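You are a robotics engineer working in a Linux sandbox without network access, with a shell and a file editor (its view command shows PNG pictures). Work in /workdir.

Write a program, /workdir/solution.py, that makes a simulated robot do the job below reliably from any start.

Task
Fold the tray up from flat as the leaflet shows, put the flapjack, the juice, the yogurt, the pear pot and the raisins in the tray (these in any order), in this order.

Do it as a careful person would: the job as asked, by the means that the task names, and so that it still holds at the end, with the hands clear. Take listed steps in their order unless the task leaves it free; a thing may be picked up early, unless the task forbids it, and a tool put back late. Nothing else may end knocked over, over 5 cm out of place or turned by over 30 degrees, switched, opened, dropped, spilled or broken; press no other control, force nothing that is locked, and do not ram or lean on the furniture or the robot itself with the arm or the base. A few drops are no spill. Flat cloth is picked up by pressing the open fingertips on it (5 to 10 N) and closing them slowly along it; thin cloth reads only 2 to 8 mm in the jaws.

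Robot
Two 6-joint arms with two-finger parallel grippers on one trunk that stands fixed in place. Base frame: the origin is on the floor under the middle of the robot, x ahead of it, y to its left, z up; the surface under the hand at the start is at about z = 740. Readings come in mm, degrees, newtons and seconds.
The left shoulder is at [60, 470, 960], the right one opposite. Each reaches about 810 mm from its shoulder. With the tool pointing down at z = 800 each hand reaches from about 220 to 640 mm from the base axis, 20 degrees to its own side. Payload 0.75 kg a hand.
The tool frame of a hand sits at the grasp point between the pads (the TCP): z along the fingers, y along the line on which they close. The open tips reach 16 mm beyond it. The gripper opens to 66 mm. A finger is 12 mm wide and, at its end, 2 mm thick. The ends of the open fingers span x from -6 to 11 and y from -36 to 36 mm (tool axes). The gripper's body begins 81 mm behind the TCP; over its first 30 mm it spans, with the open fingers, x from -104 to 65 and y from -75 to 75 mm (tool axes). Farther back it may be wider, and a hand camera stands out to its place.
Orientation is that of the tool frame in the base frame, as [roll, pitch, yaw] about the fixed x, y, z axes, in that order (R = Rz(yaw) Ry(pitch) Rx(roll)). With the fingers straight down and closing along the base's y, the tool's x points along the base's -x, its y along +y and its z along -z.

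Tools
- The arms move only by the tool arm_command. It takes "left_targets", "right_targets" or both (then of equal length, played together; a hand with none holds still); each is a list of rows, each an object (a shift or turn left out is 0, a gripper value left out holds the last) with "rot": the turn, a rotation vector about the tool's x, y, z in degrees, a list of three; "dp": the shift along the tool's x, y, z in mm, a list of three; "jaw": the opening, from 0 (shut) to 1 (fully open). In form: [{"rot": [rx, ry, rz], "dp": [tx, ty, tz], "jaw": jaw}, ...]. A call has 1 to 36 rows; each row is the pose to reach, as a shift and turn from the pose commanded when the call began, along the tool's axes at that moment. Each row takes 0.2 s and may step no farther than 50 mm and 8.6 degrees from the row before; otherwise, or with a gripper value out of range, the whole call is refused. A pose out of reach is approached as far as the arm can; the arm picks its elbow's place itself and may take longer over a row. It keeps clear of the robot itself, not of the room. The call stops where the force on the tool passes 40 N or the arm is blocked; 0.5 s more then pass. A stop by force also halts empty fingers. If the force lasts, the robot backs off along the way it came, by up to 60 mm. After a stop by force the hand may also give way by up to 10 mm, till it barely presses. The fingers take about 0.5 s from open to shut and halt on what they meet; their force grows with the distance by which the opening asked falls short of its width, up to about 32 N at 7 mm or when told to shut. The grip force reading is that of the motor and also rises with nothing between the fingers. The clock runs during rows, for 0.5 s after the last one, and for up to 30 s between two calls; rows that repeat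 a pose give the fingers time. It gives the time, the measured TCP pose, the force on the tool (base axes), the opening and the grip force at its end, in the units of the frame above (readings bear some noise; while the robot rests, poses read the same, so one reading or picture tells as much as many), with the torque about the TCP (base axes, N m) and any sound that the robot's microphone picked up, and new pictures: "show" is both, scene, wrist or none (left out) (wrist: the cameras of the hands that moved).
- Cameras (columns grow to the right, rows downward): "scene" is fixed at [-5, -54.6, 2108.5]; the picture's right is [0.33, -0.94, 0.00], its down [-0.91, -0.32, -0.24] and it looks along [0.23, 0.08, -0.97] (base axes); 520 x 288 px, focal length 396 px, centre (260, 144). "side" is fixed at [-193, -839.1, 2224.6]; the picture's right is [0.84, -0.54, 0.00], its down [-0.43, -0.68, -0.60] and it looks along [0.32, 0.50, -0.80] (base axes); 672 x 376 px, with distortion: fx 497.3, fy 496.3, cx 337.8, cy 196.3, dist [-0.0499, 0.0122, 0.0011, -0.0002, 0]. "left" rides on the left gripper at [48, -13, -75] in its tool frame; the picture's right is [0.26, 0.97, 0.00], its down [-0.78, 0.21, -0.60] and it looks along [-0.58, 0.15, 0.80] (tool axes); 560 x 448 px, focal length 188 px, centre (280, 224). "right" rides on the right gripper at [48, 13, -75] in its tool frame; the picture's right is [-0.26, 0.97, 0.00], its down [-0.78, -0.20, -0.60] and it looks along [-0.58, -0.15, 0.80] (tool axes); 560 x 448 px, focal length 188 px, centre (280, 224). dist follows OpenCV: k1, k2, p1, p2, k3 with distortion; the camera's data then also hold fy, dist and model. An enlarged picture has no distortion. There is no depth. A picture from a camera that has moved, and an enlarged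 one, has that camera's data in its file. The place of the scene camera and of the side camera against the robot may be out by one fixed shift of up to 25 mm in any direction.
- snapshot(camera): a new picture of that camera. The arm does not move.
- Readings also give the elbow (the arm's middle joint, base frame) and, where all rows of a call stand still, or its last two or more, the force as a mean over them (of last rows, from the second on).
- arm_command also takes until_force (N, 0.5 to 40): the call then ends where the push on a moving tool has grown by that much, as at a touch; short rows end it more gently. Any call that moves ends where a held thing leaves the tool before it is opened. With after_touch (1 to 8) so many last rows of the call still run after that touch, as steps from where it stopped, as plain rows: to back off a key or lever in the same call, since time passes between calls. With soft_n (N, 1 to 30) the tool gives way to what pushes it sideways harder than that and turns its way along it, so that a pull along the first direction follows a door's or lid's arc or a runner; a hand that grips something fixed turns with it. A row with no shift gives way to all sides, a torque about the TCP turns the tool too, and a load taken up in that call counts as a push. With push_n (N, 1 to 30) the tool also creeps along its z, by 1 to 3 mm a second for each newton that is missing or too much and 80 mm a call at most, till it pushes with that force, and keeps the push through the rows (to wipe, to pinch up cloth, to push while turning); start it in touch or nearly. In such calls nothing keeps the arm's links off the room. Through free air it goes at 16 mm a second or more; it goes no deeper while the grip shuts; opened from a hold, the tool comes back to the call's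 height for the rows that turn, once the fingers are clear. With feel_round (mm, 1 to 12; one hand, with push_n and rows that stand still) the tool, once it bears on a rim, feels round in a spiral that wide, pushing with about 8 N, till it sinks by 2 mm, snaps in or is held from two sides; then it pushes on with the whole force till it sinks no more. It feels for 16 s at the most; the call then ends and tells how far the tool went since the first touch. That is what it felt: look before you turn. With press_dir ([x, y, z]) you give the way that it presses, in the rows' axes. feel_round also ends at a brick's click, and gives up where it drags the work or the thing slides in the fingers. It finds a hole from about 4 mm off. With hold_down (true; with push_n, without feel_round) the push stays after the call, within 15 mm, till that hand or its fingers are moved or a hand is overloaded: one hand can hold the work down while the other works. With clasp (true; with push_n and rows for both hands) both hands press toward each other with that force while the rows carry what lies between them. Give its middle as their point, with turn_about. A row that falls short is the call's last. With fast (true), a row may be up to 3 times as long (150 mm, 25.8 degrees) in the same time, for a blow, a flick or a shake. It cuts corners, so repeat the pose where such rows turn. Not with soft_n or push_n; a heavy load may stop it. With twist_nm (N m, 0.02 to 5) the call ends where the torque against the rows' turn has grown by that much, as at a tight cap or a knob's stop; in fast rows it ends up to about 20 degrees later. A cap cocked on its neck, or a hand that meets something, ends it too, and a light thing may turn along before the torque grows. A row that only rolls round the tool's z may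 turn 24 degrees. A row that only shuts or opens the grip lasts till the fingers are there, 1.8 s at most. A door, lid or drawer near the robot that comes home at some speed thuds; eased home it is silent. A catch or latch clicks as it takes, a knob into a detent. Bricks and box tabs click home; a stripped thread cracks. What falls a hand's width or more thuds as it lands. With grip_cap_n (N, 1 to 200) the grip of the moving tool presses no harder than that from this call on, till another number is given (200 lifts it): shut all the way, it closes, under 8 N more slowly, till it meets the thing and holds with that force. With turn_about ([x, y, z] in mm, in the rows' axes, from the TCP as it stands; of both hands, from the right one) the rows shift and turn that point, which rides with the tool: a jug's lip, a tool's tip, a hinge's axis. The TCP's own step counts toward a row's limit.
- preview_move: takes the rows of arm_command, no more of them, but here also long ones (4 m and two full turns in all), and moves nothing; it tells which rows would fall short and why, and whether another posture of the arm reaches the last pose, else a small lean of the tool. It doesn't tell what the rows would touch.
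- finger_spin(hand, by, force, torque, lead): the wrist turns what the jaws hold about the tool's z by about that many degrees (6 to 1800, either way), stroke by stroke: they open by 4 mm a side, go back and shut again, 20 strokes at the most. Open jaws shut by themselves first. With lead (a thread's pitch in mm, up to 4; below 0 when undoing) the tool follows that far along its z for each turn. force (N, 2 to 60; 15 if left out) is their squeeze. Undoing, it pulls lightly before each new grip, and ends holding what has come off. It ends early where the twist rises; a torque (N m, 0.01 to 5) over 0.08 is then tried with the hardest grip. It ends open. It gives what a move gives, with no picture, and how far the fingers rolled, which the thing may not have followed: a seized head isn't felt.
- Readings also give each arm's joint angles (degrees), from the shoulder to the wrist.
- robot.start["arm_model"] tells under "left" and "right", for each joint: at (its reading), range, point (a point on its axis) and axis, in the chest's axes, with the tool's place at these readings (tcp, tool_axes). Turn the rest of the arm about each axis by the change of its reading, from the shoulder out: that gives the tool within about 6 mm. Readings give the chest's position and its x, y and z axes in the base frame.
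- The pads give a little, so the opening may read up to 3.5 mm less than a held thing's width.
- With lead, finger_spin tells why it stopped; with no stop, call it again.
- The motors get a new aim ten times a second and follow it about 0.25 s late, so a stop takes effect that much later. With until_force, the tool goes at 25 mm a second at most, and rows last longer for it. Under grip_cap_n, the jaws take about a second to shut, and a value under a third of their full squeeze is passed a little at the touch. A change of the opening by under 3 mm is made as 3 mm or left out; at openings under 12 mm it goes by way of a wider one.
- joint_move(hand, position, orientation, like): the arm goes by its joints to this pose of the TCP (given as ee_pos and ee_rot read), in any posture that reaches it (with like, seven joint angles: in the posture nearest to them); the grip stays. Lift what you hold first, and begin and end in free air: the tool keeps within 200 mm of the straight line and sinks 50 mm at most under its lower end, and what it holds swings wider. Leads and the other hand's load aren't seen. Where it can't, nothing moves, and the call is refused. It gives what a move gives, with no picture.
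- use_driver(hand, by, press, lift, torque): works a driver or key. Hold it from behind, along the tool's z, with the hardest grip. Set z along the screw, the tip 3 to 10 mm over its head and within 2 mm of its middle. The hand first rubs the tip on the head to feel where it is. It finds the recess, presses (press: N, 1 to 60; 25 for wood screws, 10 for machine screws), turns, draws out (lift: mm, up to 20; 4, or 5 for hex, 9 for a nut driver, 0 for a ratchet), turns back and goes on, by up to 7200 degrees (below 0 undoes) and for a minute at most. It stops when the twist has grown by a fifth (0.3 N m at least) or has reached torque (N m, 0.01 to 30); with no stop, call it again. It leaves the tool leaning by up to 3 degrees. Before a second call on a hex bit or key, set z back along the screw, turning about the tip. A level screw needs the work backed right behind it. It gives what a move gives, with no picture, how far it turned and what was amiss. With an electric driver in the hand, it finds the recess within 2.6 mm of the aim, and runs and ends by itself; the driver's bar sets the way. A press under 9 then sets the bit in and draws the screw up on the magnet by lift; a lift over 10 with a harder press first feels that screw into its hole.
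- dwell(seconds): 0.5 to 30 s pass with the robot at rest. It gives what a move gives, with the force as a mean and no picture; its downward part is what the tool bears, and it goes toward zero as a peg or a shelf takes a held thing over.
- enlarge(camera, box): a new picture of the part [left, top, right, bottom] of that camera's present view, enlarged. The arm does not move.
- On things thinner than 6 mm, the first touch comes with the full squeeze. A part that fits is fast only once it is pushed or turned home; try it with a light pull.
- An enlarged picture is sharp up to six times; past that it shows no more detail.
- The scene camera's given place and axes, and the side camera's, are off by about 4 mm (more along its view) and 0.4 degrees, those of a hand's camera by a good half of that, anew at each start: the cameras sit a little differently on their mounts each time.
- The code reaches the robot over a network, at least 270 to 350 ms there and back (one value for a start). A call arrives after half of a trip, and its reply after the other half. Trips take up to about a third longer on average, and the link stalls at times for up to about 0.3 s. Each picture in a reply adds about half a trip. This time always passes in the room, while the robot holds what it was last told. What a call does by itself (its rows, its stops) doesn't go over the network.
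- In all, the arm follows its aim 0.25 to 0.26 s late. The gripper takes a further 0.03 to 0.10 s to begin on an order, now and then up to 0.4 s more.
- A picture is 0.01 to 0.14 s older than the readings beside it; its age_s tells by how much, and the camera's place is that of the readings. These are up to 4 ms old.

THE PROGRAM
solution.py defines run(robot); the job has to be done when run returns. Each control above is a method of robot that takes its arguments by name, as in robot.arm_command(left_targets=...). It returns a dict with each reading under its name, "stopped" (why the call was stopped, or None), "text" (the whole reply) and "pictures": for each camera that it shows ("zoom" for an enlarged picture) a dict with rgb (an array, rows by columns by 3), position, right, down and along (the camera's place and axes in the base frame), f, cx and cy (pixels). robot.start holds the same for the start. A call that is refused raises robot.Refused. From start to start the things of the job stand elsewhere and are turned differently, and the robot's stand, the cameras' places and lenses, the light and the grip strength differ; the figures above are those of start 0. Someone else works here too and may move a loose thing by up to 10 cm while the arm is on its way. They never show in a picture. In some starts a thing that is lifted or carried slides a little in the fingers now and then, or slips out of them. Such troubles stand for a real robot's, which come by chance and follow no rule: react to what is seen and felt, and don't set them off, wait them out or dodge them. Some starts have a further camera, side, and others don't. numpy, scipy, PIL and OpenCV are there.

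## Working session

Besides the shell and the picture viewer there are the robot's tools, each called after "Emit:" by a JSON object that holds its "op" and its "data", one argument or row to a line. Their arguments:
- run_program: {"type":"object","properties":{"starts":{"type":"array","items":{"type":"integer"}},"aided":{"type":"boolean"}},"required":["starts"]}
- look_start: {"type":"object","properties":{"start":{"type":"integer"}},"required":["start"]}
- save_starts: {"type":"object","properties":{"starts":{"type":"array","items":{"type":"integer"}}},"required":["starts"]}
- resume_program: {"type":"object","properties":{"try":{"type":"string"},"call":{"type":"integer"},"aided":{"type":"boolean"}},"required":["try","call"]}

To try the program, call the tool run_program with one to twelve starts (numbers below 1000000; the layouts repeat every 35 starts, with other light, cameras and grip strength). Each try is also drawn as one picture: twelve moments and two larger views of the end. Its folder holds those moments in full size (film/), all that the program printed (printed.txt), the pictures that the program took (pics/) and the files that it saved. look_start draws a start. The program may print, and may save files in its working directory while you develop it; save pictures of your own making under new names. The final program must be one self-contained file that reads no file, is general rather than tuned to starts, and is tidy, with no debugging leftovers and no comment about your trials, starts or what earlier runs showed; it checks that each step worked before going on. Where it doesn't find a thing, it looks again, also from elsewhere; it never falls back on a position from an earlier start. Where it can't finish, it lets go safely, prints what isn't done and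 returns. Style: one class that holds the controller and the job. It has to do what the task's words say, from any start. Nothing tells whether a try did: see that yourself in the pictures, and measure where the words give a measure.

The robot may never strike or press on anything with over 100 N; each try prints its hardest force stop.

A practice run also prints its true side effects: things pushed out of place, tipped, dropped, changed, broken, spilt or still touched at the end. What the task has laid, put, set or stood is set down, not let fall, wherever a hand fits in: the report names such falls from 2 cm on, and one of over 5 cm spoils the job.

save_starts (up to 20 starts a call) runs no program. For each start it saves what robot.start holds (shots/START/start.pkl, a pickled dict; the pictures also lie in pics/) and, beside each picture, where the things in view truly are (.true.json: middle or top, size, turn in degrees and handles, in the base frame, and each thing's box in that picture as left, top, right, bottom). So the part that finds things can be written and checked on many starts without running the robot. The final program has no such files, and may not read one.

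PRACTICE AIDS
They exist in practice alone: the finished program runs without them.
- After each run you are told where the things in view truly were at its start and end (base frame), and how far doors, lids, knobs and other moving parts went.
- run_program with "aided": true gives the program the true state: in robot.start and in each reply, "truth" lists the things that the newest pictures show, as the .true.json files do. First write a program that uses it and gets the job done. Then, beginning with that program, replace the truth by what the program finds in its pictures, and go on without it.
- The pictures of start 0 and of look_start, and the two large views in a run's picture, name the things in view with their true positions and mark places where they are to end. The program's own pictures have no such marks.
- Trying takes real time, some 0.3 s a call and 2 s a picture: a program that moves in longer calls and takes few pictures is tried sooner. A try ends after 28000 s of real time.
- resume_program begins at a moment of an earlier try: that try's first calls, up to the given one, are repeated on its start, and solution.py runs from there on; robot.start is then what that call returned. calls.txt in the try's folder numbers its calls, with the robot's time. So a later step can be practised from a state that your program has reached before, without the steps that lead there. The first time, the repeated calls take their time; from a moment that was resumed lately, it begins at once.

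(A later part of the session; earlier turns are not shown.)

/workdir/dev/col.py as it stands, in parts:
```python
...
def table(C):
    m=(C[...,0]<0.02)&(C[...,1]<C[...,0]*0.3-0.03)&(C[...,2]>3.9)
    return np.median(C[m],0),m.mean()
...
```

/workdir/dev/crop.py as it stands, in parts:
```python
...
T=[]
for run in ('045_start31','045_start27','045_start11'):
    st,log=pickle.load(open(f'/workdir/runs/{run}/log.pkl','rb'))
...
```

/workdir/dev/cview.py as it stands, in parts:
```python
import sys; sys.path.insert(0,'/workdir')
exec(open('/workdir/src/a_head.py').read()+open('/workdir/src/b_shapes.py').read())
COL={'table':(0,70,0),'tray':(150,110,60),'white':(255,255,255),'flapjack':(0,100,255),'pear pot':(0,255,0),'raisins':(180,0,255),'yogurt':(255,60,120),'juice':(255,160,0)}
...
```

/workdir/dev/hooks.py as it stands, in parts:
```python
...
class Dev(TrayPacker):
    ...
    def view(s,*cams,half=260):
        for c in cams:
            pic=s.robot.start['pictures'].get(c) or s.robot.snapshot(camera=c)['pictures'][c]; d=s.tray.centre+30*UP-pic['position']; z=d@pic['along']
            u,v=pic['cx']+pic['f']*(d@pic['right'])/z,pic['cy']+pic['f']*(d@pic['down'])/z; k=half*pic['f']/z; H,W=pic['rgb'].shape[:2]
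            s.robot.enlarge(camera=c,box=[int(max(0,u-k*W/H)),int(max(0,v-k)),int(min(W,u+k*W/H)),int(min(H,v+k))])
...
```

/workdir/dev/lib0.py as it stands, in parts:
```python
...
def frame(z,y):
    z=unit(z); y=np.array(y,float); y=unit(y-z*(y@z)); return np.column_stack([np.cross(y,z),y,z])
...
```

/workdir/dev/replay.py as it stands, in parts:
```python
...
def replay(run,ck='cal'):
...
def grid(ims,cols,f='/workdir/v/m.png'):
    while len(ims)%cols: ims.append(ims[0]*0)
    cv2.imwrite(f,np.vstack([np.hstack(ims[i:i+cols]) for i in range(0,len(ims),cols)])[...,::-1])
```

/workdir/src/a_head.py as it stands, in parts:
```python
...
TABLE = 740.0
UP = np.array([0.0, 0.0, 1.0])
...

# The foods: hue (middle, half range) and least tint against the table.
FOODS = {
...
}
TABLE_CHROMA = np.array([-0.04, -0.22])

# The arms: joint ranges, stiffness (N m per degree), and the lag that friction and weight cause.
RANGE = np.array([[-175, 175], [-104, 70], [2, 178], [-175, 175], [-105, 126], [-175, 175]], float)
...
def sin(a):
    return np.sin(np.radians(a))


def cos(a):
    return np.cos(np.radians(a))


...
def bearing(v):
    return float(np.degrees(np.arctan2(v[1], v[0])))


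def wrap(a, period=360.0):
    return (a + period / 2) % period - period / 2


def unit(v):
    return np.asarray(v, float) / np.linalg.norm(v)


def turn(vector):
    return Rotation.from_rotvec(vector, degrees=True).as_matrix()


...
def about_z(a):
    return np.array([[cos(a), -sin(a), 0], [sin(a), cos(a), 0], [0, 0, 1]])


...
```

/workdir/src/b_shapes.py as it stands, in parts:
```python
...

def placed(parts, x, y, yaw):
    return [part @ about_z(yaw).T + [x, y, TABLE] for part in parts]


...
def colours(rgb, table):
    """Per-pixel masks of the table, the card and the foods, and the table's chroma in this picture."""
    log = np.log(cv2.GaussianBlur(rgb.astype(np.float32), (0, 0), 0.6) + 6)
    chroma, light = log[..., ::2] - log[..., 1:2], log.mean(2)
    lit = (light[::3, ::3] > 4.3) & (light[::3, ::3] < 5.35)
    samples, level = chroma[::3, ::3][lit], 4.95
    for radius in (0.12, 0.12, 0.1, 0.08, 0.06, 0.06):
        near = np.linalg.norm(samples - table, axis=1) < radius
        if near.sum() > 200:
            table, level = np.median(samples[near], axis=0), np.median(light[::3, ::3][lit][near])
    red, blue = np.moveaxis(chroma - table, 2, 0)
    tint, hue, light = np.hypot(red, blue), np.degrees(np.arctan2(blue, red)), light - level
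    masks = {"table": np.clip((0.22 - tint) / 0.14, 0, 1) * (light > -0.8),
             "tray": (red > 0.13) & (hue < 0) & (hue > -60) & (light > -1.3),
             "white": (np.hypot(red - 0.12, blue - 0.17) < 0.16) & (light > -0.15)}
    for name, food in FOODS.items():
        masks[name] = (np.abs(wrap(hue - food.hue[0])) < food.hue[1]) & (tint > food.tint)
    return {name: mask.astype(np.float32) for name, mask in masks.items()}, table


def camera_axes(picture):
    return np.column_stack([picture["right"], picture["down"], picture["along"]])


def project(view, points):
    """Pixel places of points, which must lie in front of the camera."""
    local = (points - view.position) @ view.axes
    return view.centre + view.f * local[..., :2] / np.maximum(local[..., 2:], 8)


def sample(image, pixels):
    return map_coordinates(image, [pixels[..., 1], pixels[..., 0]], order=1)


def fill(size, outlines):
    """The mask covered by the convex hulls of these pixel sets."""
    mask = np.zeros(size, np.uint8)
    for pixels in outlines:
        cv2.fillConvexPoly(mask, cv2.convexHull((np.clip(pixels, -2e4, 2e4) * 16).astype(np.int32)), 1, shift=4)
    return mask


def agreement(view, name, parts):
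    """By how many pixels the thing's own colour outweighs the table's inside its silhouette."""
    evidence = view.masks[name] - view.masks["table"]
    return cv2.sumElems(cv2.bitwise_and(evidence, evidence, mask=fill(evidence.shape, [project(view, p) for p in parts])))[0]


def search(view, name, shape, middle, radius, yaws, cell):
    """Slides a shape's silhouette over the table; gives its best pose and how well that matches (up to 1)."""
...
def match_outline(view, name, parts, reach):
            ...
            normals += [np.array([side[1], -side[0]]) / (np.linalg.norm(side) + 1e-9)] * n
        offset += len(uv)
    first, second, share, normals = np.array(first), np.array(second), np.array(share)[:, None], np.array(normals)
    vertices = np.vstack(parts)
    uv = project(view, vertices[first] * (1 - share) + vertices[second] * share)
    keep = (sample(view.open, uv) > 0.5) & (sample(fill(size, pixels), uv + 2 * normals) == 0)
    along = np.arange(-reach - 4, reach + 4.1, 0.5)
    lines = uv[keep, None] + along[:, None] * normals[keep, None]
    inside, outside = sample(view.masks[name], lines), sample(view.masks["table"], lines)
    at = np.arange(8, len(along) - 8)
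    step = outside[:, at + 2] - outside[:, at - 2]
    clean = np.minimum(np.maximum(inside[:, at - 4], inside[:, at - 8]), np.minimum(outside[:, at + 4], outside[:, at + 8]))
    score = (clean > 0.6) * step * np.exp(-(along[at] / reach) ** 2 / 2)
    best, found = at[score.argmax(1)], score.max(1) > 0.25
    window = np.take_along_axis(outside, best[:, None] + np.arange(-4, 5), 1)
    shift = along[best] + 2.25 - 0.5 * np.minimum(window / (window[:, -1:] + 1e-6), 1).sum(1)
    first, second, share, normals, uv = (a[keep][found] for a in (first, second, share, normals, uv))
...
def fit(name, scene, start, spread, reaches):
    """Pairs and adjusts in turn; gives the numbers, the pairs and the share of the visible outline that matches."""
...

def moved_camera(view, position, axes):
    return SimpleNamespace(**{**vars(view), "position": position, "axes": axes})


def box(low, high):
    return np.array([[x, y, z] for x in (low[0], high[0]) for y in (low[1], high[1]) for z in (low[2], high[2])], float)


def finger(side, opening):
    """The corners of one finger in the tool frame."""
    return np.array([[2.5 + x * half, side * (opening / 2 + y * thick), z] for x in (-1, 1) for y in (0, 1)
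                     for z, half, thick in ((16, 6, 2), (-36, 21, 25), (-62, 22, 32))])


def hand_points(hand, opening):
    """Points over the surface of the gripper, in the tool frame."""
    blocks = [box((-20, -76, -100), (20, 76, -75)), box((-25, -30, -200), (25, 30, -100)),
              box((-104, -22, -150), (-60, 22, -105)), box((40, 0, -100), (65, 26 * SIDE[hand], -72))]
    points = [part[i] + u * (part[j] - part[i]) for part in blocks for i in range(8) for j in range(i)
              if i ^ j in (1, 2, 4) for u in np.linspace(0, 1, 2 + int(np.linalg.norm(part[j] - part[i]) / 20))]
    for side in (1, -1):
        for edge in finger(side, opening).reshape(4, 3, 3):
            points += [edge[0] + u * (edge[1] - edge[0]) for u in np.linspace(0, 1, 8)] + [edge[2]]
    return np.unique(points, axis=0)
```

View /workdir/v/m.png

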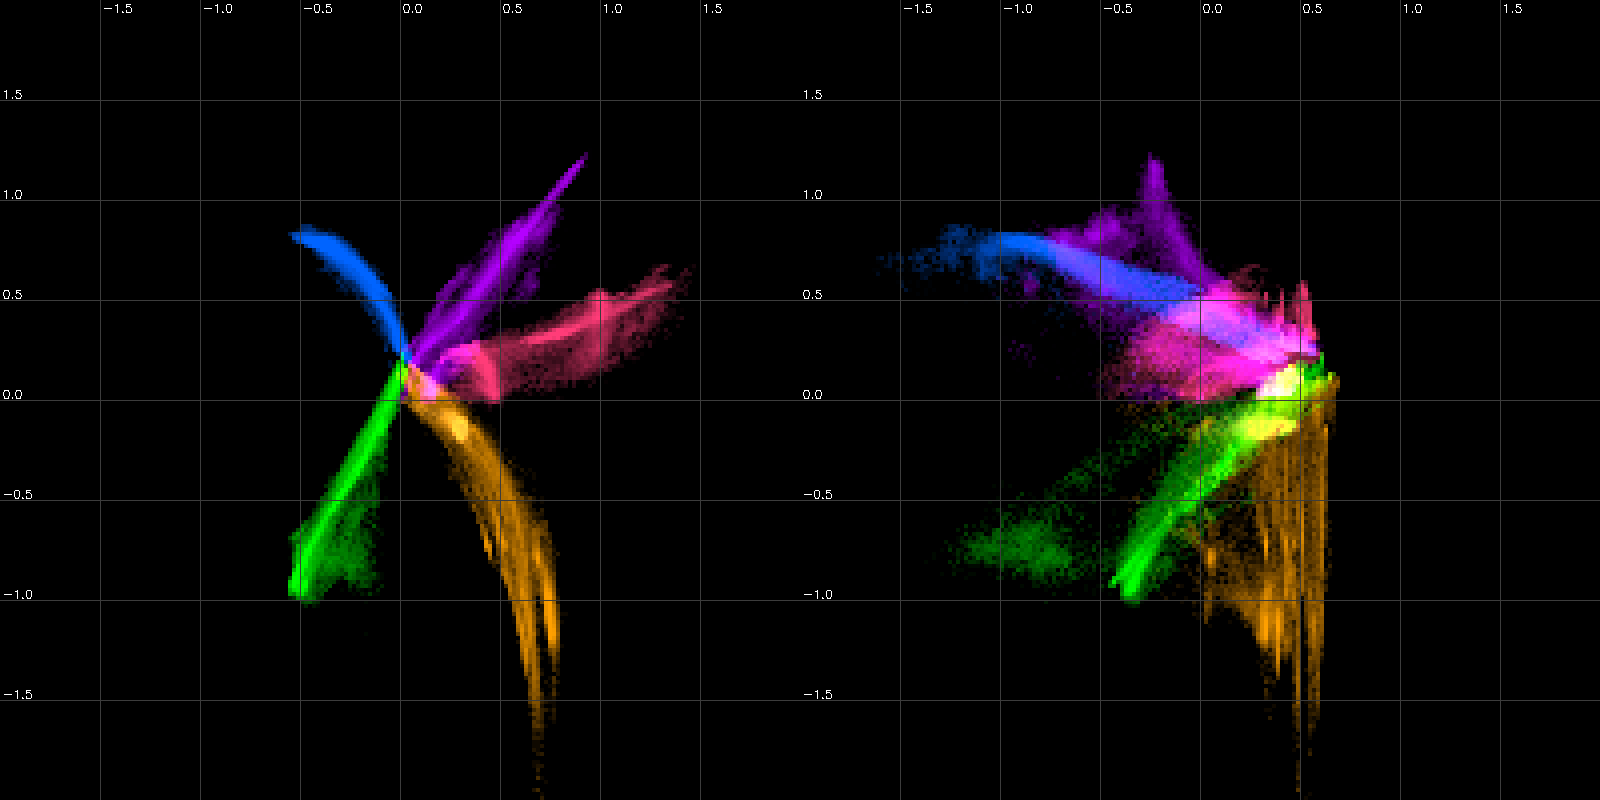

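```bash
cd /workdir && python3 - <<'EOF'
import re
p='src/a_head.py'; s=open(p).read()
a=s.index('# The foods:'); b=s.index('# The arms:')
s=s[:a]+'''# The foods, lowest first: hue (middle, half range) and least tint, size, height at which they are
# held and grip force; the round ones with their profile of (radius, height), convex part by part.
FOODS = {
    "flapjack": SimpleNamespace(hue=(122, 24), tint=0.22, size=(80, 36, 22), grip=17, squeeze=4, profile=None),
    "pear pot": SimpleNamespace(hue=(-110, 22), tint=0.45, size=(56, 56, 48), grip=42, squeeze=7,
                                profile=[[(19, 0), (28, 48)]]),
    "raisins": SimpleNamespace(hue=(50, 22), tint=0.28, size=(52, 24, 72), grip=58, squeeze=6, profile=None),
    "yogurt": SimpleNamespace(hue=(0, 25), tint=0.25, size=(42, 42, 86), grip=47, squeeze=7,
                              profile=[[(20, 0), (21, 48), (12, 74)], [(15, 75), (15, 86)]]),
    "juice": SimpleNamespace(hue=(-60, 18), tint=0.7, size=(48, 38, 105), grip=88, squeeze=8, profile=None),
}
TABLE_CHROMA = np.array([-0.04, -0.22])
WHITE = np.array([0.05, 0.18])

# The room that the hands need for folding, as (low, high) corners in the tray frame.
WORK_ROOM = [((-262, -200, 0), (262, 200, 200)), ((-380, -30, 30), (380, 30, 200)), ((-380, -70, 100), (380, 110, 200))]
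PLATE = ((-100, -660, TABLE), (172, 660, 835))
LEAFLET_LEAN = 30

'''+s[b:]
open(p,'w').write(s)
p='src/b_shapes.py'; s=open(p).read()
s=s.replace('''def placed(parts, x, y, yaw):
    return [part @ about_z(yaw).T + [x, y, TABLE] for part in parts]
''','''def box(low, high):
    return np.array([[x, y, z] for x in (low[0], high[0]) for y in (low[1], high[1]) for z in (low[2], high[2])], float)


def edge_points(corners, spacing):
    """Points along the edges of a box."""
    return np.vstack([np.linspace(corners[i], corners[j], 2 + int(np.linalg.norm(corners[j] - corners[i]) / spacing))
                      for i in range(8) for j in range(i) if i ^ j in (1, 2, 4)])


def food_shape(name):
    """The upright food about its middle."""
    food = FOODS[name]
    half = np.array(food.size) / 2
    if food.profile:
        return [np.array([[r * cos(a), r * sin(a), z - half[2]] for r, z in part for a in range(0, 360, 18)])
                for part in food.profile]
    return [np.vstack([box(bevel - half, half - bevel) for bevel in 2.5 * (1 - np.eye(3))])]


def food_points(name):
    """Points over the surface of the upright food, about its middle."""
    half = np.array(FOODS[name].size) / 2
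    return np.vstack(food_shape(name)) if FOODS[name].profile else edge_points(box(-half, half), 10)


def placed(parts, x, y, yaw):
    return [part @ about_z(yaw).T + [x, y, TABLE] for part in parts]


def block(low, high, position=np.zeros(3), R=np.eye(3), radius=0.0):
    """An obstacle: a box in the given frame, its edges along z rounded."""
    low, high = np.array(low, float), np.array(high, float)
    return position + R @ (low + high) / 2, R, (high - low) / 2 - [radius, radius, 0], radius


def distance(points, blocks):
    least = np.inf
    for centre, R, half, radius in blocks:
        beyond = np.maximum(np.abs((points - centre) @ R) - half, 0)
        least = min(least, np.hypot(np.maximum(np.hypot(beyond[:, 0], beyond[:, 1]) - radius, 0), beyond[:, 2]).min())
    return least
''')
a=s.index('    red, blue = np.moveaxis'); b=s.index('def camera_axes')
s=s[:a]+'''    chroma, light = chroma - table, light - level
    red, blue = np.moveaxis(chroma - WHITE, 2, 0)
    tint, hue = np.hypot(red, blue), np.degrees(np.arctan2(blue, red))
    masks = {"table": np.clip((0.22 - np.linalg.norm(chroma, axis=2)) / 0.14, 0, 1) * (light > -0.8),
             "tray": (chroma[..., 0] > 0.13) & (chroma[..., 1] < 0) & (chroma[..., 1] > -1.7 * chroma[..., 0]) & (light > -1.3)}
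    masks["ground"] = np.maximum(masks["table"], masks["tray"])
    patch = cv2.getStructuringElement(cv2.MORPH_ELLIPSE, (9, 9))
    for name, food in FOODS.items():
        own = np.uint8((np.abs(wrap(hue - food.hue[0])) < food.hue[1]) & (tint > food.tint) & (light > -1.7))
        own = cv2.morphologyEx(cv2.medianBlur(own, 3), cv2.MORPH_CLOSE, patch)
        masks["ground"] = masks["ground"] * (1 - own)
        masks[name] = own | (cv2.dilate(own, patch) & (masks["ground"] < 0.3))
    return {name: mask.astype(np.float32) for name, mask in masks.items()}, table


def backdrop(view, name):
    """The mask of what the thing is seen against."""
    return view.masks["table" if name == "tray" else "ground"]


'''+s[b:]
s=s.replace('view.masks[name] - view.masks["table"]','view.masks[name] - backdrop(view, name)').replace('sample(view.masks["table"], lines)','sample(backdrop(view, name), lines)')
a=s.rindex('def box(low'); b=s.index('def finger')
s=s[:a]+s[b:]
s=s.replace('''    points = [part[i] + u * (part[j] - part[i]) for part in blocks for i in range(8) for j in range(i)
              if i ^ j in (1, 2, 4) for u in np.linspace(0, 1, 2 + int(np.linalg.norm(part[j] - part[i]) / 20))]
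    for side in (1, -1):
        for edge in finger(side, opening).reshape(4, 3, 3):
            points += [edge[0] + u * (edge[1] - edge[0]) for u in np.linspace(0, 1, 8)] + [edge[2]]
    return np.unique(points, axis=0)
''','''    points = [edge_points(corners, 20) for corners in blocks]
    for side in (1, -1):
        for edge in finger(side, opening).reshape(4, 3, 3):
            points += [np.linspace(edge[0], edge[1], 10), np.linspace(edge[1], edge[2], 3)]
    return np.unique(np.vstack(points), axis=0)
''')
s=s.replace('''def moved_camera(''','''def on_level(view, pixel, z):
    """The point at height z that this pixel shows, and the sine of the angle at which it is looked down on."""
    ray = unit(view.axes @ np.r_[(pixel - view.centre) / view.f, 1])
    return view.position + ray * (z - view.position[2]) / min(ray[2], -0.01), -ray[2]


def sightings(view, name, toppled):
    """Where the food could be, judging by the patches of its colour: each with a score up to 1."""
    food, found = FOODS[name], []
    _, _, stats, middles = cv2.connectedComponentsWithStats(np.uint8(view.masks[name]))
    for area, middle in sorted(zip(stats[1:, 4], middles[1:]), key=lambda patch: -patch[0])[:4]:
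        point, steepness = on_level(view, middle, TABLE + food.size[2] / 2)
        if area < 40 or steepness < 0.4 or not (150 < point[0] < 830 and abs(point[1]) < 780):
            continue
        for tilt in [np.eye(3)] + toppled * [turn(axis) for axis in food.falls]:
            shape = [part @ tilt.T for part in food_shape(name)]
            height = -np.vstack(shape)[:, 2].min()
            shape = [part + height * UP for part in shape]
            yaws = [0] if food.profile and abs(tilt[2, 2]) > 0.9 else range(0, 360 if food.profile else 180, 12)
            rough, score = search(view, name, shape, point[:2], 45, yaws, 2)
            if score > 0.4:
                pose, _, quality = fit(name, lambda x: [(view, placed(shape, *x))], rough, np.array([8, 8, 10]), (5, 3))
                found.append(SimpleNamespace(position=np.r_[pose[:2], TABLE + height], R=about_z(pose[2]) @ tilt,
                                             score=(score + quality) / 2, range=np.linalg.norm(point - view.position) / steepness))
    return found


def moved_camera(''')
open(p,'w').write(s)
p='src/a_head.py'; s=open(p).read()
a=s.index('# The foods, lowest'); b=s.index('TABLE_CHROMA =')
s=s[:a]+'''# The foods, lowest first: hue (middle, half range) and least tint, size, height at which they are
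# held, grip force and the turns by which they can topple; the round ones with (radius, height) profiles.
FOODS = {
    "flapjack": SimpleNamespace(hue=(122, 24), tint=0.22, size=(80, 36, 22), grip=17, squeeze=4,
                                falls=[(90, 0, 0)], profile=None),
    "pear pot": SimpleNamespace(hue=(-110, 22), tint=0.45, size=(56, 56, 48), grip=42, squeeze=7,
                                falls=[(80, 0, 0), (180, 0, 0)], profile=[[(19, 0), (28, 48)]]),
    "raisins": SimpleNamespace(hue=(50, 22), tint=0.28, size=(52, 24, 72), grip=58, squeeze=6,
                               falls=[(90, 0, 0), (0, 90, 0)], profile=None),
    "yogurt": SimpleNamespace(hue=(0, 25), tint=0.25, size=(42, 42, 86), grip=47, squeeze=7,
                              falls=[(90, 0, 0)], profile=[[(20, 0), (21, 48), (12, 74)], [(15, 75), (15, 86)]]),
    "juice": SimpleNamespace(hue=(-60, 18), tint=0.7, size=(48, 38, 105), grip=88, squeeze=8,
                             falls=[(90, 0, 0), (0, 90, 0)], profile=None),
}
'''+s[b:]
open(p,'w').write(s)
EOF
cat > /tmp/t6.py <<'EOF'
exec(open('/workdir/dev/replay.py').read())
for run in ('045_start31','045_start27','045_start11'):
    j,V,T=replay(run); t0=time.time()
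    for n in FOODS:
        c=np.array(T[n]['centre'])-[4.5,0,0]; out=[]
        for v in V:
            for s in sightings(v,n,len(sys.argv)>1):
                d=s.position-c; out.append((s.score,f"{v.n}:{s.score:.2f}/{s.range:.0f}({d[0]:.0f},{d[1]:.0f}"+(f",{wrap(bearing(s.R[:,0])-T[n]['yaw'],180):.0f}" if not FOODS[n].profile else '')+(')' if s.R[2,2]>.9 else ')L'),np.linalg.norm(d)>8 or s.R[2,2]<.9))
        out.sort(reverse=True); print(run[-2:],n,len(out),*[o[1] for o in out if not o[2]][:6],'| BAD',*[o[1] for o in out if o[2]][:4])
    print(time.time()-t0)
EOF
python3 /tmp/t6.py; python3 /tmp/t6.py L
```

```text
31 flapjack 11 43:0.96/385(2,-1,-0) 47:0.95/239(1,-1,-1) 54:0.94/452(2,-1,-0) 59:0.90/300(2,0,-0) 41:0.89/541(2,-1,-1) 15:0.88/776(2,-1,-0) | BAD 65:0.46/858(311,987,9) 67:0.34/775(291,911,44)
31 pear pot 12 11:0.97/631(1,-1) 15:0.96/490(1,-1) 52:0.95/234(2,-0) 54:0.94/233(2,-1) 41:0.90/438(1,-1) 49:0.90/482(0,1) | BAD
31 raisins 10 69:0.96/241(1,0,0) 71:0.96/237(1,1,0) 63:0.91/348(1,1,1) 74:0.81/314(1,0,1) 7:0.76/675(-0,-2,0) 76:0.72/277(1,0,1) | BAD
31 yogurt 7 57:0.98/237(2,-1) 41:0.97/559(1,-2) 43:0.96/356(2,-1) 11:0.95/964(1,-2) 59:0.94/232(2,0) 54:0.82/331(3,-1) | BAD
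31 juice 7 63:0.90/386(1,-1,1) 76:0.82/239(1,-0,-0) 65:0.74/325(2,-0,1) 69:0.71/286(1,-2,-1) 74:0.68/238(2,0,0) 71:0.66/227(1,-0,0) | BAD
0.7944011688232422
27 flapjack 9 49:0.93/233(-1,-1,-1) 47:0.92/239(-1,-0,-1) 45:0.91/368(-1,-1,-1) 57:0.88/438(-2,-1,-1) 54:0.86/368(-2,-0,-1) 41:0.86/809(-3,0,-1) | BAD 67:0.40/706(352,1088,71) 67:0.29/709(326,1068,-54)
27 pear pot 11 41:0.97/553(-2,0) 59:0.96/298(-1,-2) 54:0.95/232(-1,-0) 43:0.94/366(-1,0) 52:0.94/233(-0,-2) 13:0.90/268(0,0) | BAD
27 raisins 7 63:0.97/355(-0,0,1) 69:0.95/242(-1,1,-0) 9:0.93/1493(-1,2,-1) 76:0.84/437(-2,-0,0) 76:0.80/360(-2,-0,0) 71:0.74/242(-1,0,0) | BAD
27 yogurt 7 57:0.95/237(-1,-0) 43:0.93/405(-2,0) 59:0.93/239(-1,-1) 54:0.84/270(-1,0) 41:0.84/591(-3,0) 52:0.63/282(-2,-2) | BAD
27 juice 2 76:0.66/234(-0,0,0) 74:0.41/237(-6,0,85) | BAD
0.5859637260437012
11 flapjack 12 41:0.95/416(-1,1,-0) 43:0.95/369(0,1,-0) 47:0.94/241(-0,1,-0) 49:0.94/240(-0,1,-0) 13:0.94/805(-1,-2,-1) 28:0.93/938(-1,-3,-0) | BAD 76:0.47/1213(347,790,54) 63:0.44/1073(330,784,53) 69:0.39/1345(285,772,34)
11 pear pot 7 41:0.96/656(-3,-0) 13:0.95/1322(-1,-5) 45:0.94/354(1,1) 57:0.94/450(-1,-1) 54:0.94/233(1,1) 52:0.93/233(0,0) | BAD
11 raisins 11 71:0.96/247(4,-1,-0) 63:0.95/345(5,-2,0) 69:0.95/248(4,-2,-0) 74:0.89/305(5,-1,-0) 76:0.79/259(5,-2,-0) 32:0.71/453(2,-3,-0) | BAD
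11 yogurt 10 59:0.97/240(0,0) 41:0.95/454(-2,2) 57:0.95/238(0,1) 26:0.95/780(-2,-1) 13:0.94/746(-2,-1) 15:0.89/565(-2,-1) | BAD
11 juice 9 69:0.75/308(4,-2,-0) 11:0.71/1101(2,-4,-1) 63:0.66/333(5,-2,-2) 65:0.64/378(6,-0,-1) 76:0.62/246(4,-3,-1) 32:0.60/493(4,-4,-9) | BAD 69:0.55/257(15,-4,90) 74:0.38/241(13,1,50)
1.1584460735321045
31 flapjack 22 43:0.96/385(2,-1,-0) 47:0.95/239(1,-1,-1) 54:0.94/452(2,-1,-0) 59:0.90/300(2,0,-0) 41:0.89/541(2,-1,-1) 15:0.88/776(2,-1,-0) | BAD 54:0.91/452(-4,2,-0)L 11:0.76/942(-6,5,-2)L 15:0.76/776(-5,4,-1)L 41:0.72/541(-2,2,-1)L
31 pear pot 36 11:0.97/631(1,-1) 15:0.96/490(1,-1) 52:0.95/234(2,-0) 54:0.94/233(2,-1) 41:0.90/438(1,-1) 49:0.90/482(0,1) | BAD 11:0.89/631(0,-2)L 15:0.87/490(1,-3)L 13:0.81/1149(1,3)L 49:0.80/482(-0,2)L
31 raisins 29 69:0.96/241(1,0,0) 71:0.96/237(1,1,0) 63:0.91/348(1,1,1) 74:0.81/314(1,0,1) 7:0.76/675(-0,-2,0) 76:0.72/277(1,0,1) | BAD 71:0.72/237(6,-1,0)L 69:0.71/241(-5,2,0)L 63:0.66/348(-9,5,1)L 76:0.62/277(-5,-8,-89)L
31 yogurt 14 57:0.98/237(2,-1) 41:0.97/559(1,-2) 43:0.96/356(2,-1) 11:0.95/964(1,-2) 59:0.94/232(2,0) 54:0.82/331(3,-1) | BAD 41:0.82/559(-1,-25)L 54:0.67/331(16,-20)L 11:0.64/964(4,-19)L 47:0.58/267(-3,-3)L
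31 juice 22 63:0.90/386(1,-1,1) 76:0.82/239(1,-0,-0) 65:0.74/325(2,-0,1) 69:0.71/286(1,-2,-1) 74:0.68/238(2,0,0) 71:0.66/227(1,-0,0) | BAD 63:0.64/386(10,26,-88)L 63:0.63/386(13,29,2)L 74:0.49/238(-1,18,90)L 69:0.48/286(27,16,81)L
2.6454293727874756
27 flapjack 18 49:0.93/233(-1,-1,-1) 47:0.92/239(-1,-0,-1) 45:0.91/368(-1,-1,-1) 57:0.88/438(-2,-1,-1) 54:0.86/368(-2,-0,-1) 41:0.86/809(-3,0,-1) | BAD 41:0.67/809(-4,8,16)L 57:0.65/438(-4,-5,-1)L 45:0.57/368(-1,1,11)L 43:0.57/501(-8,0,0)L
27 pear pot 33 41:0.97/553(-2,0) 59:0.96/298(-1,-2) 54:0.95/232(-1,-0) 43:0.94/366(-1,0) 52:0.94/233(-0,-2) 13:0.90/268(0,0) | BAD 41:0.84/553(-2,-2)L 49:0.77/372(1,-0)L 15:0.75/1069(-4,3)L 36:0.69/1169(-1,3)L
27 raisins 21 63:0.97/355(-0,0,1) 69:0.95/242(-1,1,-0) 9:0.93/1493(-1,2,-1) 76:0.84/437(-2,-0,0) 76:0.80/360(-2,-0,0) 71:0.74/242(-1,0,0) | BAD 63:0.76/355(-5,10,-0)L 9:0.74/1493(-10,42,-3)L 76:0.74/437(19,12,1)L 76:0.72/360(19,12,1)L
27 yogurt 14 57:0.95/237(-1,-0) 43:0.93/405(-2,0) 59:0.93/239(-1,-1) 54:0.84/270(-1,0) 41:0.84/591(-3,0) 52:0.63/282(-2,-2) | BAD 41:0.73/591(-13,-22)L 43:0.61/405(-2,1)L 54:0.57/270(-4,-1)L 52:0.54/282(-26,1)L
27 juice 3 76:0.66/234(-0,0,0) 74:0.41/237(-6,0,85) | BAD 76:0.42/234(11,-4,-89)L
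1.8271515369415283
11 flapjack 24 41:0.95/416(-1,1,-0) 43:0.95/369(0,1,-0) 47:0.94/241(-0,1,-0) 49:0.94/240(-0,1,-0) 13:0.94/805(-1,-2,-1) 28:0.93/938(-1,-3,-0) | BAD 59:0.80/339(1,-5,0)L 28:0.75/938(-14,13,8)L 13:0.71/805(-7,4,15)L 52:0.65/454(6,-8,-0)L
11 pear pot 21 41:0.96/656(-3,-0) 13:0.95/1322(-1,-5) 45:0.94/354(1,1) 57:0.94/450(-1,-1) 54:0.94/233(1,1) 52:0.93/233(0,0) | BAD 41:0.88/656(-3,-2)L 13:0.86/1322(-2,-3)L 57:0.86/450(0,-3)L 43:0.75/413(-2,-8)L
11 raisins 32 71:0.96/247(4,-1,-0) 63:0.95/345(5,-2,0) 69:0.95/248(4,-2,-0) 74:0.89/305(5,-1,-0) 76:0.79/259(5,-2,-0) 32:0.71/453(2,-3,-0) | BAD 74:0.79/305(-4,-2,-0)L 76:0.73/259(-7,-4,-0)L 63:0.72/345(11,-0,-0)L 71:0.71/247(9,0,-0)L
11 yogurt 20 59:0.97/240(0,0) 41:0.95/454(-2,2) 57:0.95/238(0,1) 26:0.95/780(-2,-1) 13:0.94/746(-2,-1) 15:0.89/565(-2,-1) | BAD 13:0.70/746(7,-25)L 24:0.70/685(-5,-24)L 15:0.68/565(9,-27)L 47:0.67/313(-16,-12)L
11 juice 21 69:0.75/308(4,-2,-0) 11:0.71/1101(2,-4,-1) 63:0.66/333(5,-2,-2) 65:0.64/378(6,-0,-1) 76:0.62/246(4,-3,-1) 32:0.60/493(4,-4,-9) | BAD 11:0.70/1101(-3,18,11)L 32:0.62/493(24,17,-25)L 11:0.58/1101(-3,16,-79)L 69:0.55/257(15,-4,90)
3.577190637588501
```

```bash
cd /workdir && cat > /tmp/t7.py <<'EOF'
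exec(open('/workdir/dev/replay.py').read())
ims=[]; n='juice'
for run,ns in (('045_start31',(74,76,71)),('045_start27',(74,76,63)),('045_start11',(69,74,76,63,65,71))):
    j,V,T=replay(run)
    for v in V:
        if v.n in ns:
            u=project(v,np.array(T[n]['centre'])).astype(int).clip([55,55],[505,390]); c=np.s_[u[1]-50:u[1]+50,u[0]-50:u[0]+50]
            m=np.dstack([v.masks[n],v.masks['table']*.6,v.masks['ground']-v.masks['table']*(v.masks['ground']>0)])*255
            ims.append(cv2.resize(np.hstack([v.rgb[c],m[c].clip(0,255).astype(np.uint8)]),None,fx=2.6,fy=2.6,interpolation=0))
grid(ims,3)
EOF
python3 /tmp/t7.py
```

```text
(no output)
```

View /workdir/v/m.png

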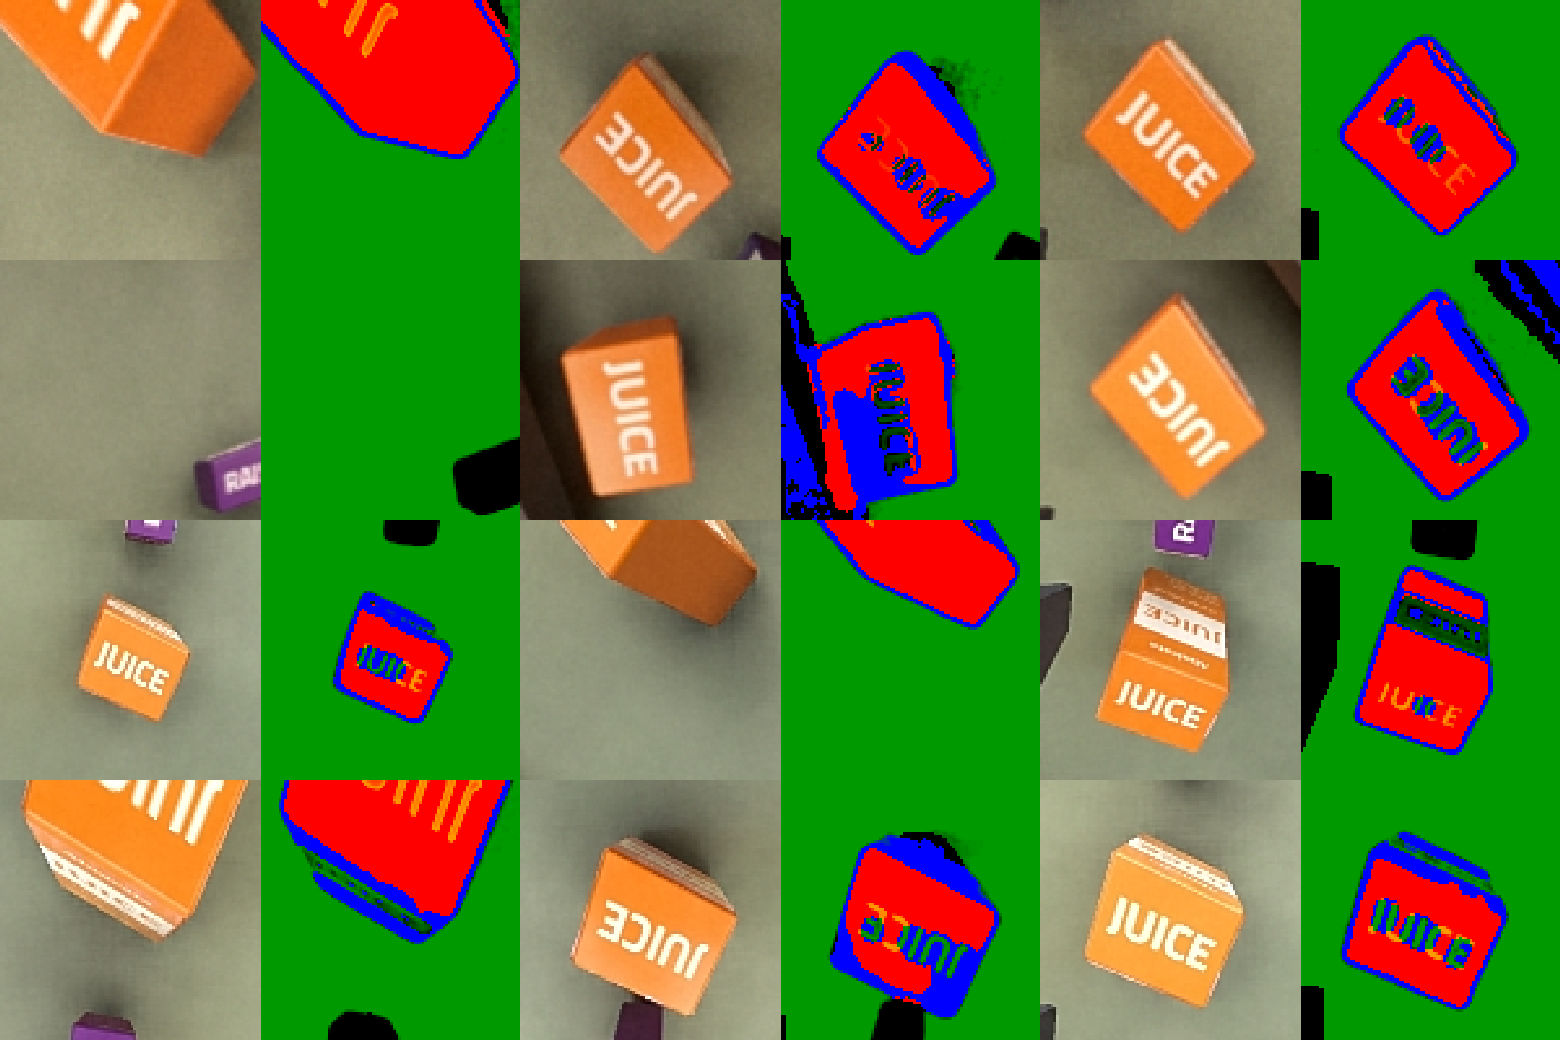

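```bash
cd /workdir && python3 - <<'EOF'
p='src/b_shapes.py'; s=open(p).read()
a=s.index('    masks["ground"] = np.maximum'); b=s.index('def camera_axes')
s=s[:a]+'''    for name, food in FOODS.items():
        off = np.abs(wrap(hue - food.hue[0])) - food.hue[1]
        sure = cv2.medianBlur(np.uint8((off < 0) & (tint > food.tint) & (light > -1.7)), 3)
        masks[name] = np.maximum(sure, 0.5 * ((off < 8) | (tint < 0.25)) * (light > -1.1) * (masks["table"] < 0.3))
    return {name: mask.astype(np.float32) for name, mask in masks.items()}, table


def disc(diameter):
    return cv2.getStructuringElement(cv2.MORPH_ELLIPSE, (diameter, diameter))


def single_out(view, name, tray):
    """The view with the food's pale and shiny parts added to it, and with the tray counted as table."""
    card = view.masks["tray"] * cv2.dilate(fill(view.open.shape, [project(view, part) for part in tray]), disc(9))
    sure = np.uint8(view.masks[name] > 0.7)
    likely = (view.masks[name] > 0.3) & (card == 0) & (cv2.dilate(sure, disc(31)) > 0)
    body = cv2.morphologyEx(sure | likely, cv2.MORPH_CLOSE, disc(9)).astype(np.float32)
    return SimpleNamespace(**{**vars(view), "masks": {name: body, "table": np.maximum(view.masks["table"], card) * (1 - body)}})


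'''+s[b:]
s=s.replace('backdrop(view, name)','view.masks["table"]')
s=s.replace('''def sightings(view, name, toppled):''','''def sightings(view, name, tray, toppled):''').replace('''    food, found = FOODS[name], []
''','''    view, food, found = single_out(view, name, tray), FOODS[name], []
''')
s=s.replace('''def placed(parts''','''def placed(parts''')
open(p,'w').write(s)
EOF
sed -i 's/sightings(v,n,len/sightings(v,n,placed(tray_shape({}),*j.tray.centre[:2],j.tray.yaw),len/' /tmp/t6.py; python3 /tmp/t6.py
```

```text
31 flapjack 10 43:0.96/385(2,-1,-0) 47:0.95/239(2,-1,-1) 54:0.94/452(2,-1,-0) 59:0.90/300(2,0,-0) 41:0.89/541(2,-1,-1) 15:0.86/776(2,-1,-0) | BAD 67:0.35/800(288,909,52)
31 pear pot 12 11:0.97/631(1,-1) 15:0.96/490(1,-1) 41:0.95/439(1,-1) 52:0.95/234(2,-0) 54:0.94/233(2,-1) 49:0.91/503(-0,1) | BAD
31 raisins 8 69:0.96/241(1,0,1) 71:0.96/237(1,1,0) 63:0.92/347(1,1,1) 74:0.88/313(1,0,1) 5:0.82/968(0,-1,2) 76:0.81/274(1,0,1) | BAD
31 yogurt 7 57:0.98/237(2,-1) 41:0.97/559(1,-2) 59:0.97/232(2,0) 43:0.96/356(2,-1) 11:0.94/964(1,-2) 54:0.81/331(3,-2) | BAD
31 juice 6 65:0.97/323(2,-0,0) 63:0.96/388(0,-1,1) 76:0.95/238(1,-0,0) 74:0.94/238(1,-0,0) 69:0.82/285(0,-1,0) 71:0.69/238(1,-0,-0) | BAD
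1.3726160526275635
27 flapjack 8 49:0.93/233(-1,-1,-1) 47:0.92/239(-1,-0,-1) 57:0.88/438(-2,-1,-1) 41:0.86/808(-3,0,-1) 45:0.86/368(-1,-1,-1) 54:0.85/367(-2,-0,-1) | BAD 67:0.42/705(352,1088,71)
27 pear pot 11 59:0.97/298(-1,-2) 41:0.97/553(-2,0) 49:0.97/377(1,-3) 52:0.96/233(-0,-2) 54:0.95/232(-1,-0) 43:0.94/366(-1,0) | BAD
27 raisins 6 63:0.97/355(-0,0,1) 69:0.96/242(-1,1,-0) 9:0.94/1492(-0,2,-1) 76:0.91/406(-2,-0,0) 71:0.77/241(-1,0,0) 5:0.69/1361(2,-3,2) | BAD
27 yogurt 7 57:0.98/237(-1,-0) 59:0.98/239(-1,-1) 41:0.88/591(-3,0) 43:0.86/408(-3,0) 54:0.79/270(-2,0) 52:0.64/283(-2,-2) | BAD
27 juice 3 76:0.98/233(-0,0,-0) 74:0.67/238(-0,1,-1) | BAD 71:0.35/427(1,12,-70)
1.1166818141937256
11 flapjack 12 41:0.95/416(-1,1,-0) 43:0.95/369(0,1,-0) 47:0.94/241(-0,1,-0) 49:0.94/240(-0,1,0) 13:0.94/805(-1,-2,-1) 28:0.93/938(-1,-3,0) | BAD 69:0.39/1330(282,773,32) 76:0.37/1191(321,779,51) 63:0.36/1067(311,777,52)
11 pear pot 7 41:0.96/656(-3,-0) 13:0.95/1322(-1,-5) 52:0.95/233(1,0) 54:0.95/233(1,0) 45:0.94/354(1,1) 57:0.94/450(-1,-1) | BAD
11 raisins 10 71:0.96/247(4,-1,-0) 63:0.96/345(5,-2,-0) 69:0.95/248(4,-2,-0) 74:0.85/304(5,-1,-0) 76:0.79/259(5,-3,-0) 32:0.76/452(1,-3,-0) | BAD 11:0.60/1141(5,-20,44)
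11 yogurt 10 57:0.97/238(0,0) 59:0.97/240(0,0) 13:0.96/747(-2,-1) 41:0.95/454(-2,2) 26:0.95/781(-2,-1) 15:0.89/565(-2,-1) | BAD
11 juice 9 63:0.96/332(4,-3,0) 76:0.94/244(4,-3,-0) 69:0.91/289(4,-2,1) 74:0.81/241(4,-2,0) 71:0.74/231(4,-1,0) 65:0.73/378(6,-1,0) | BAD 32:0.53/490(-10,-29,-33) 11:0.50/1089(-1,-59,11) 30:0.29/433(3,-19,-74)
1.6774847507476807
```

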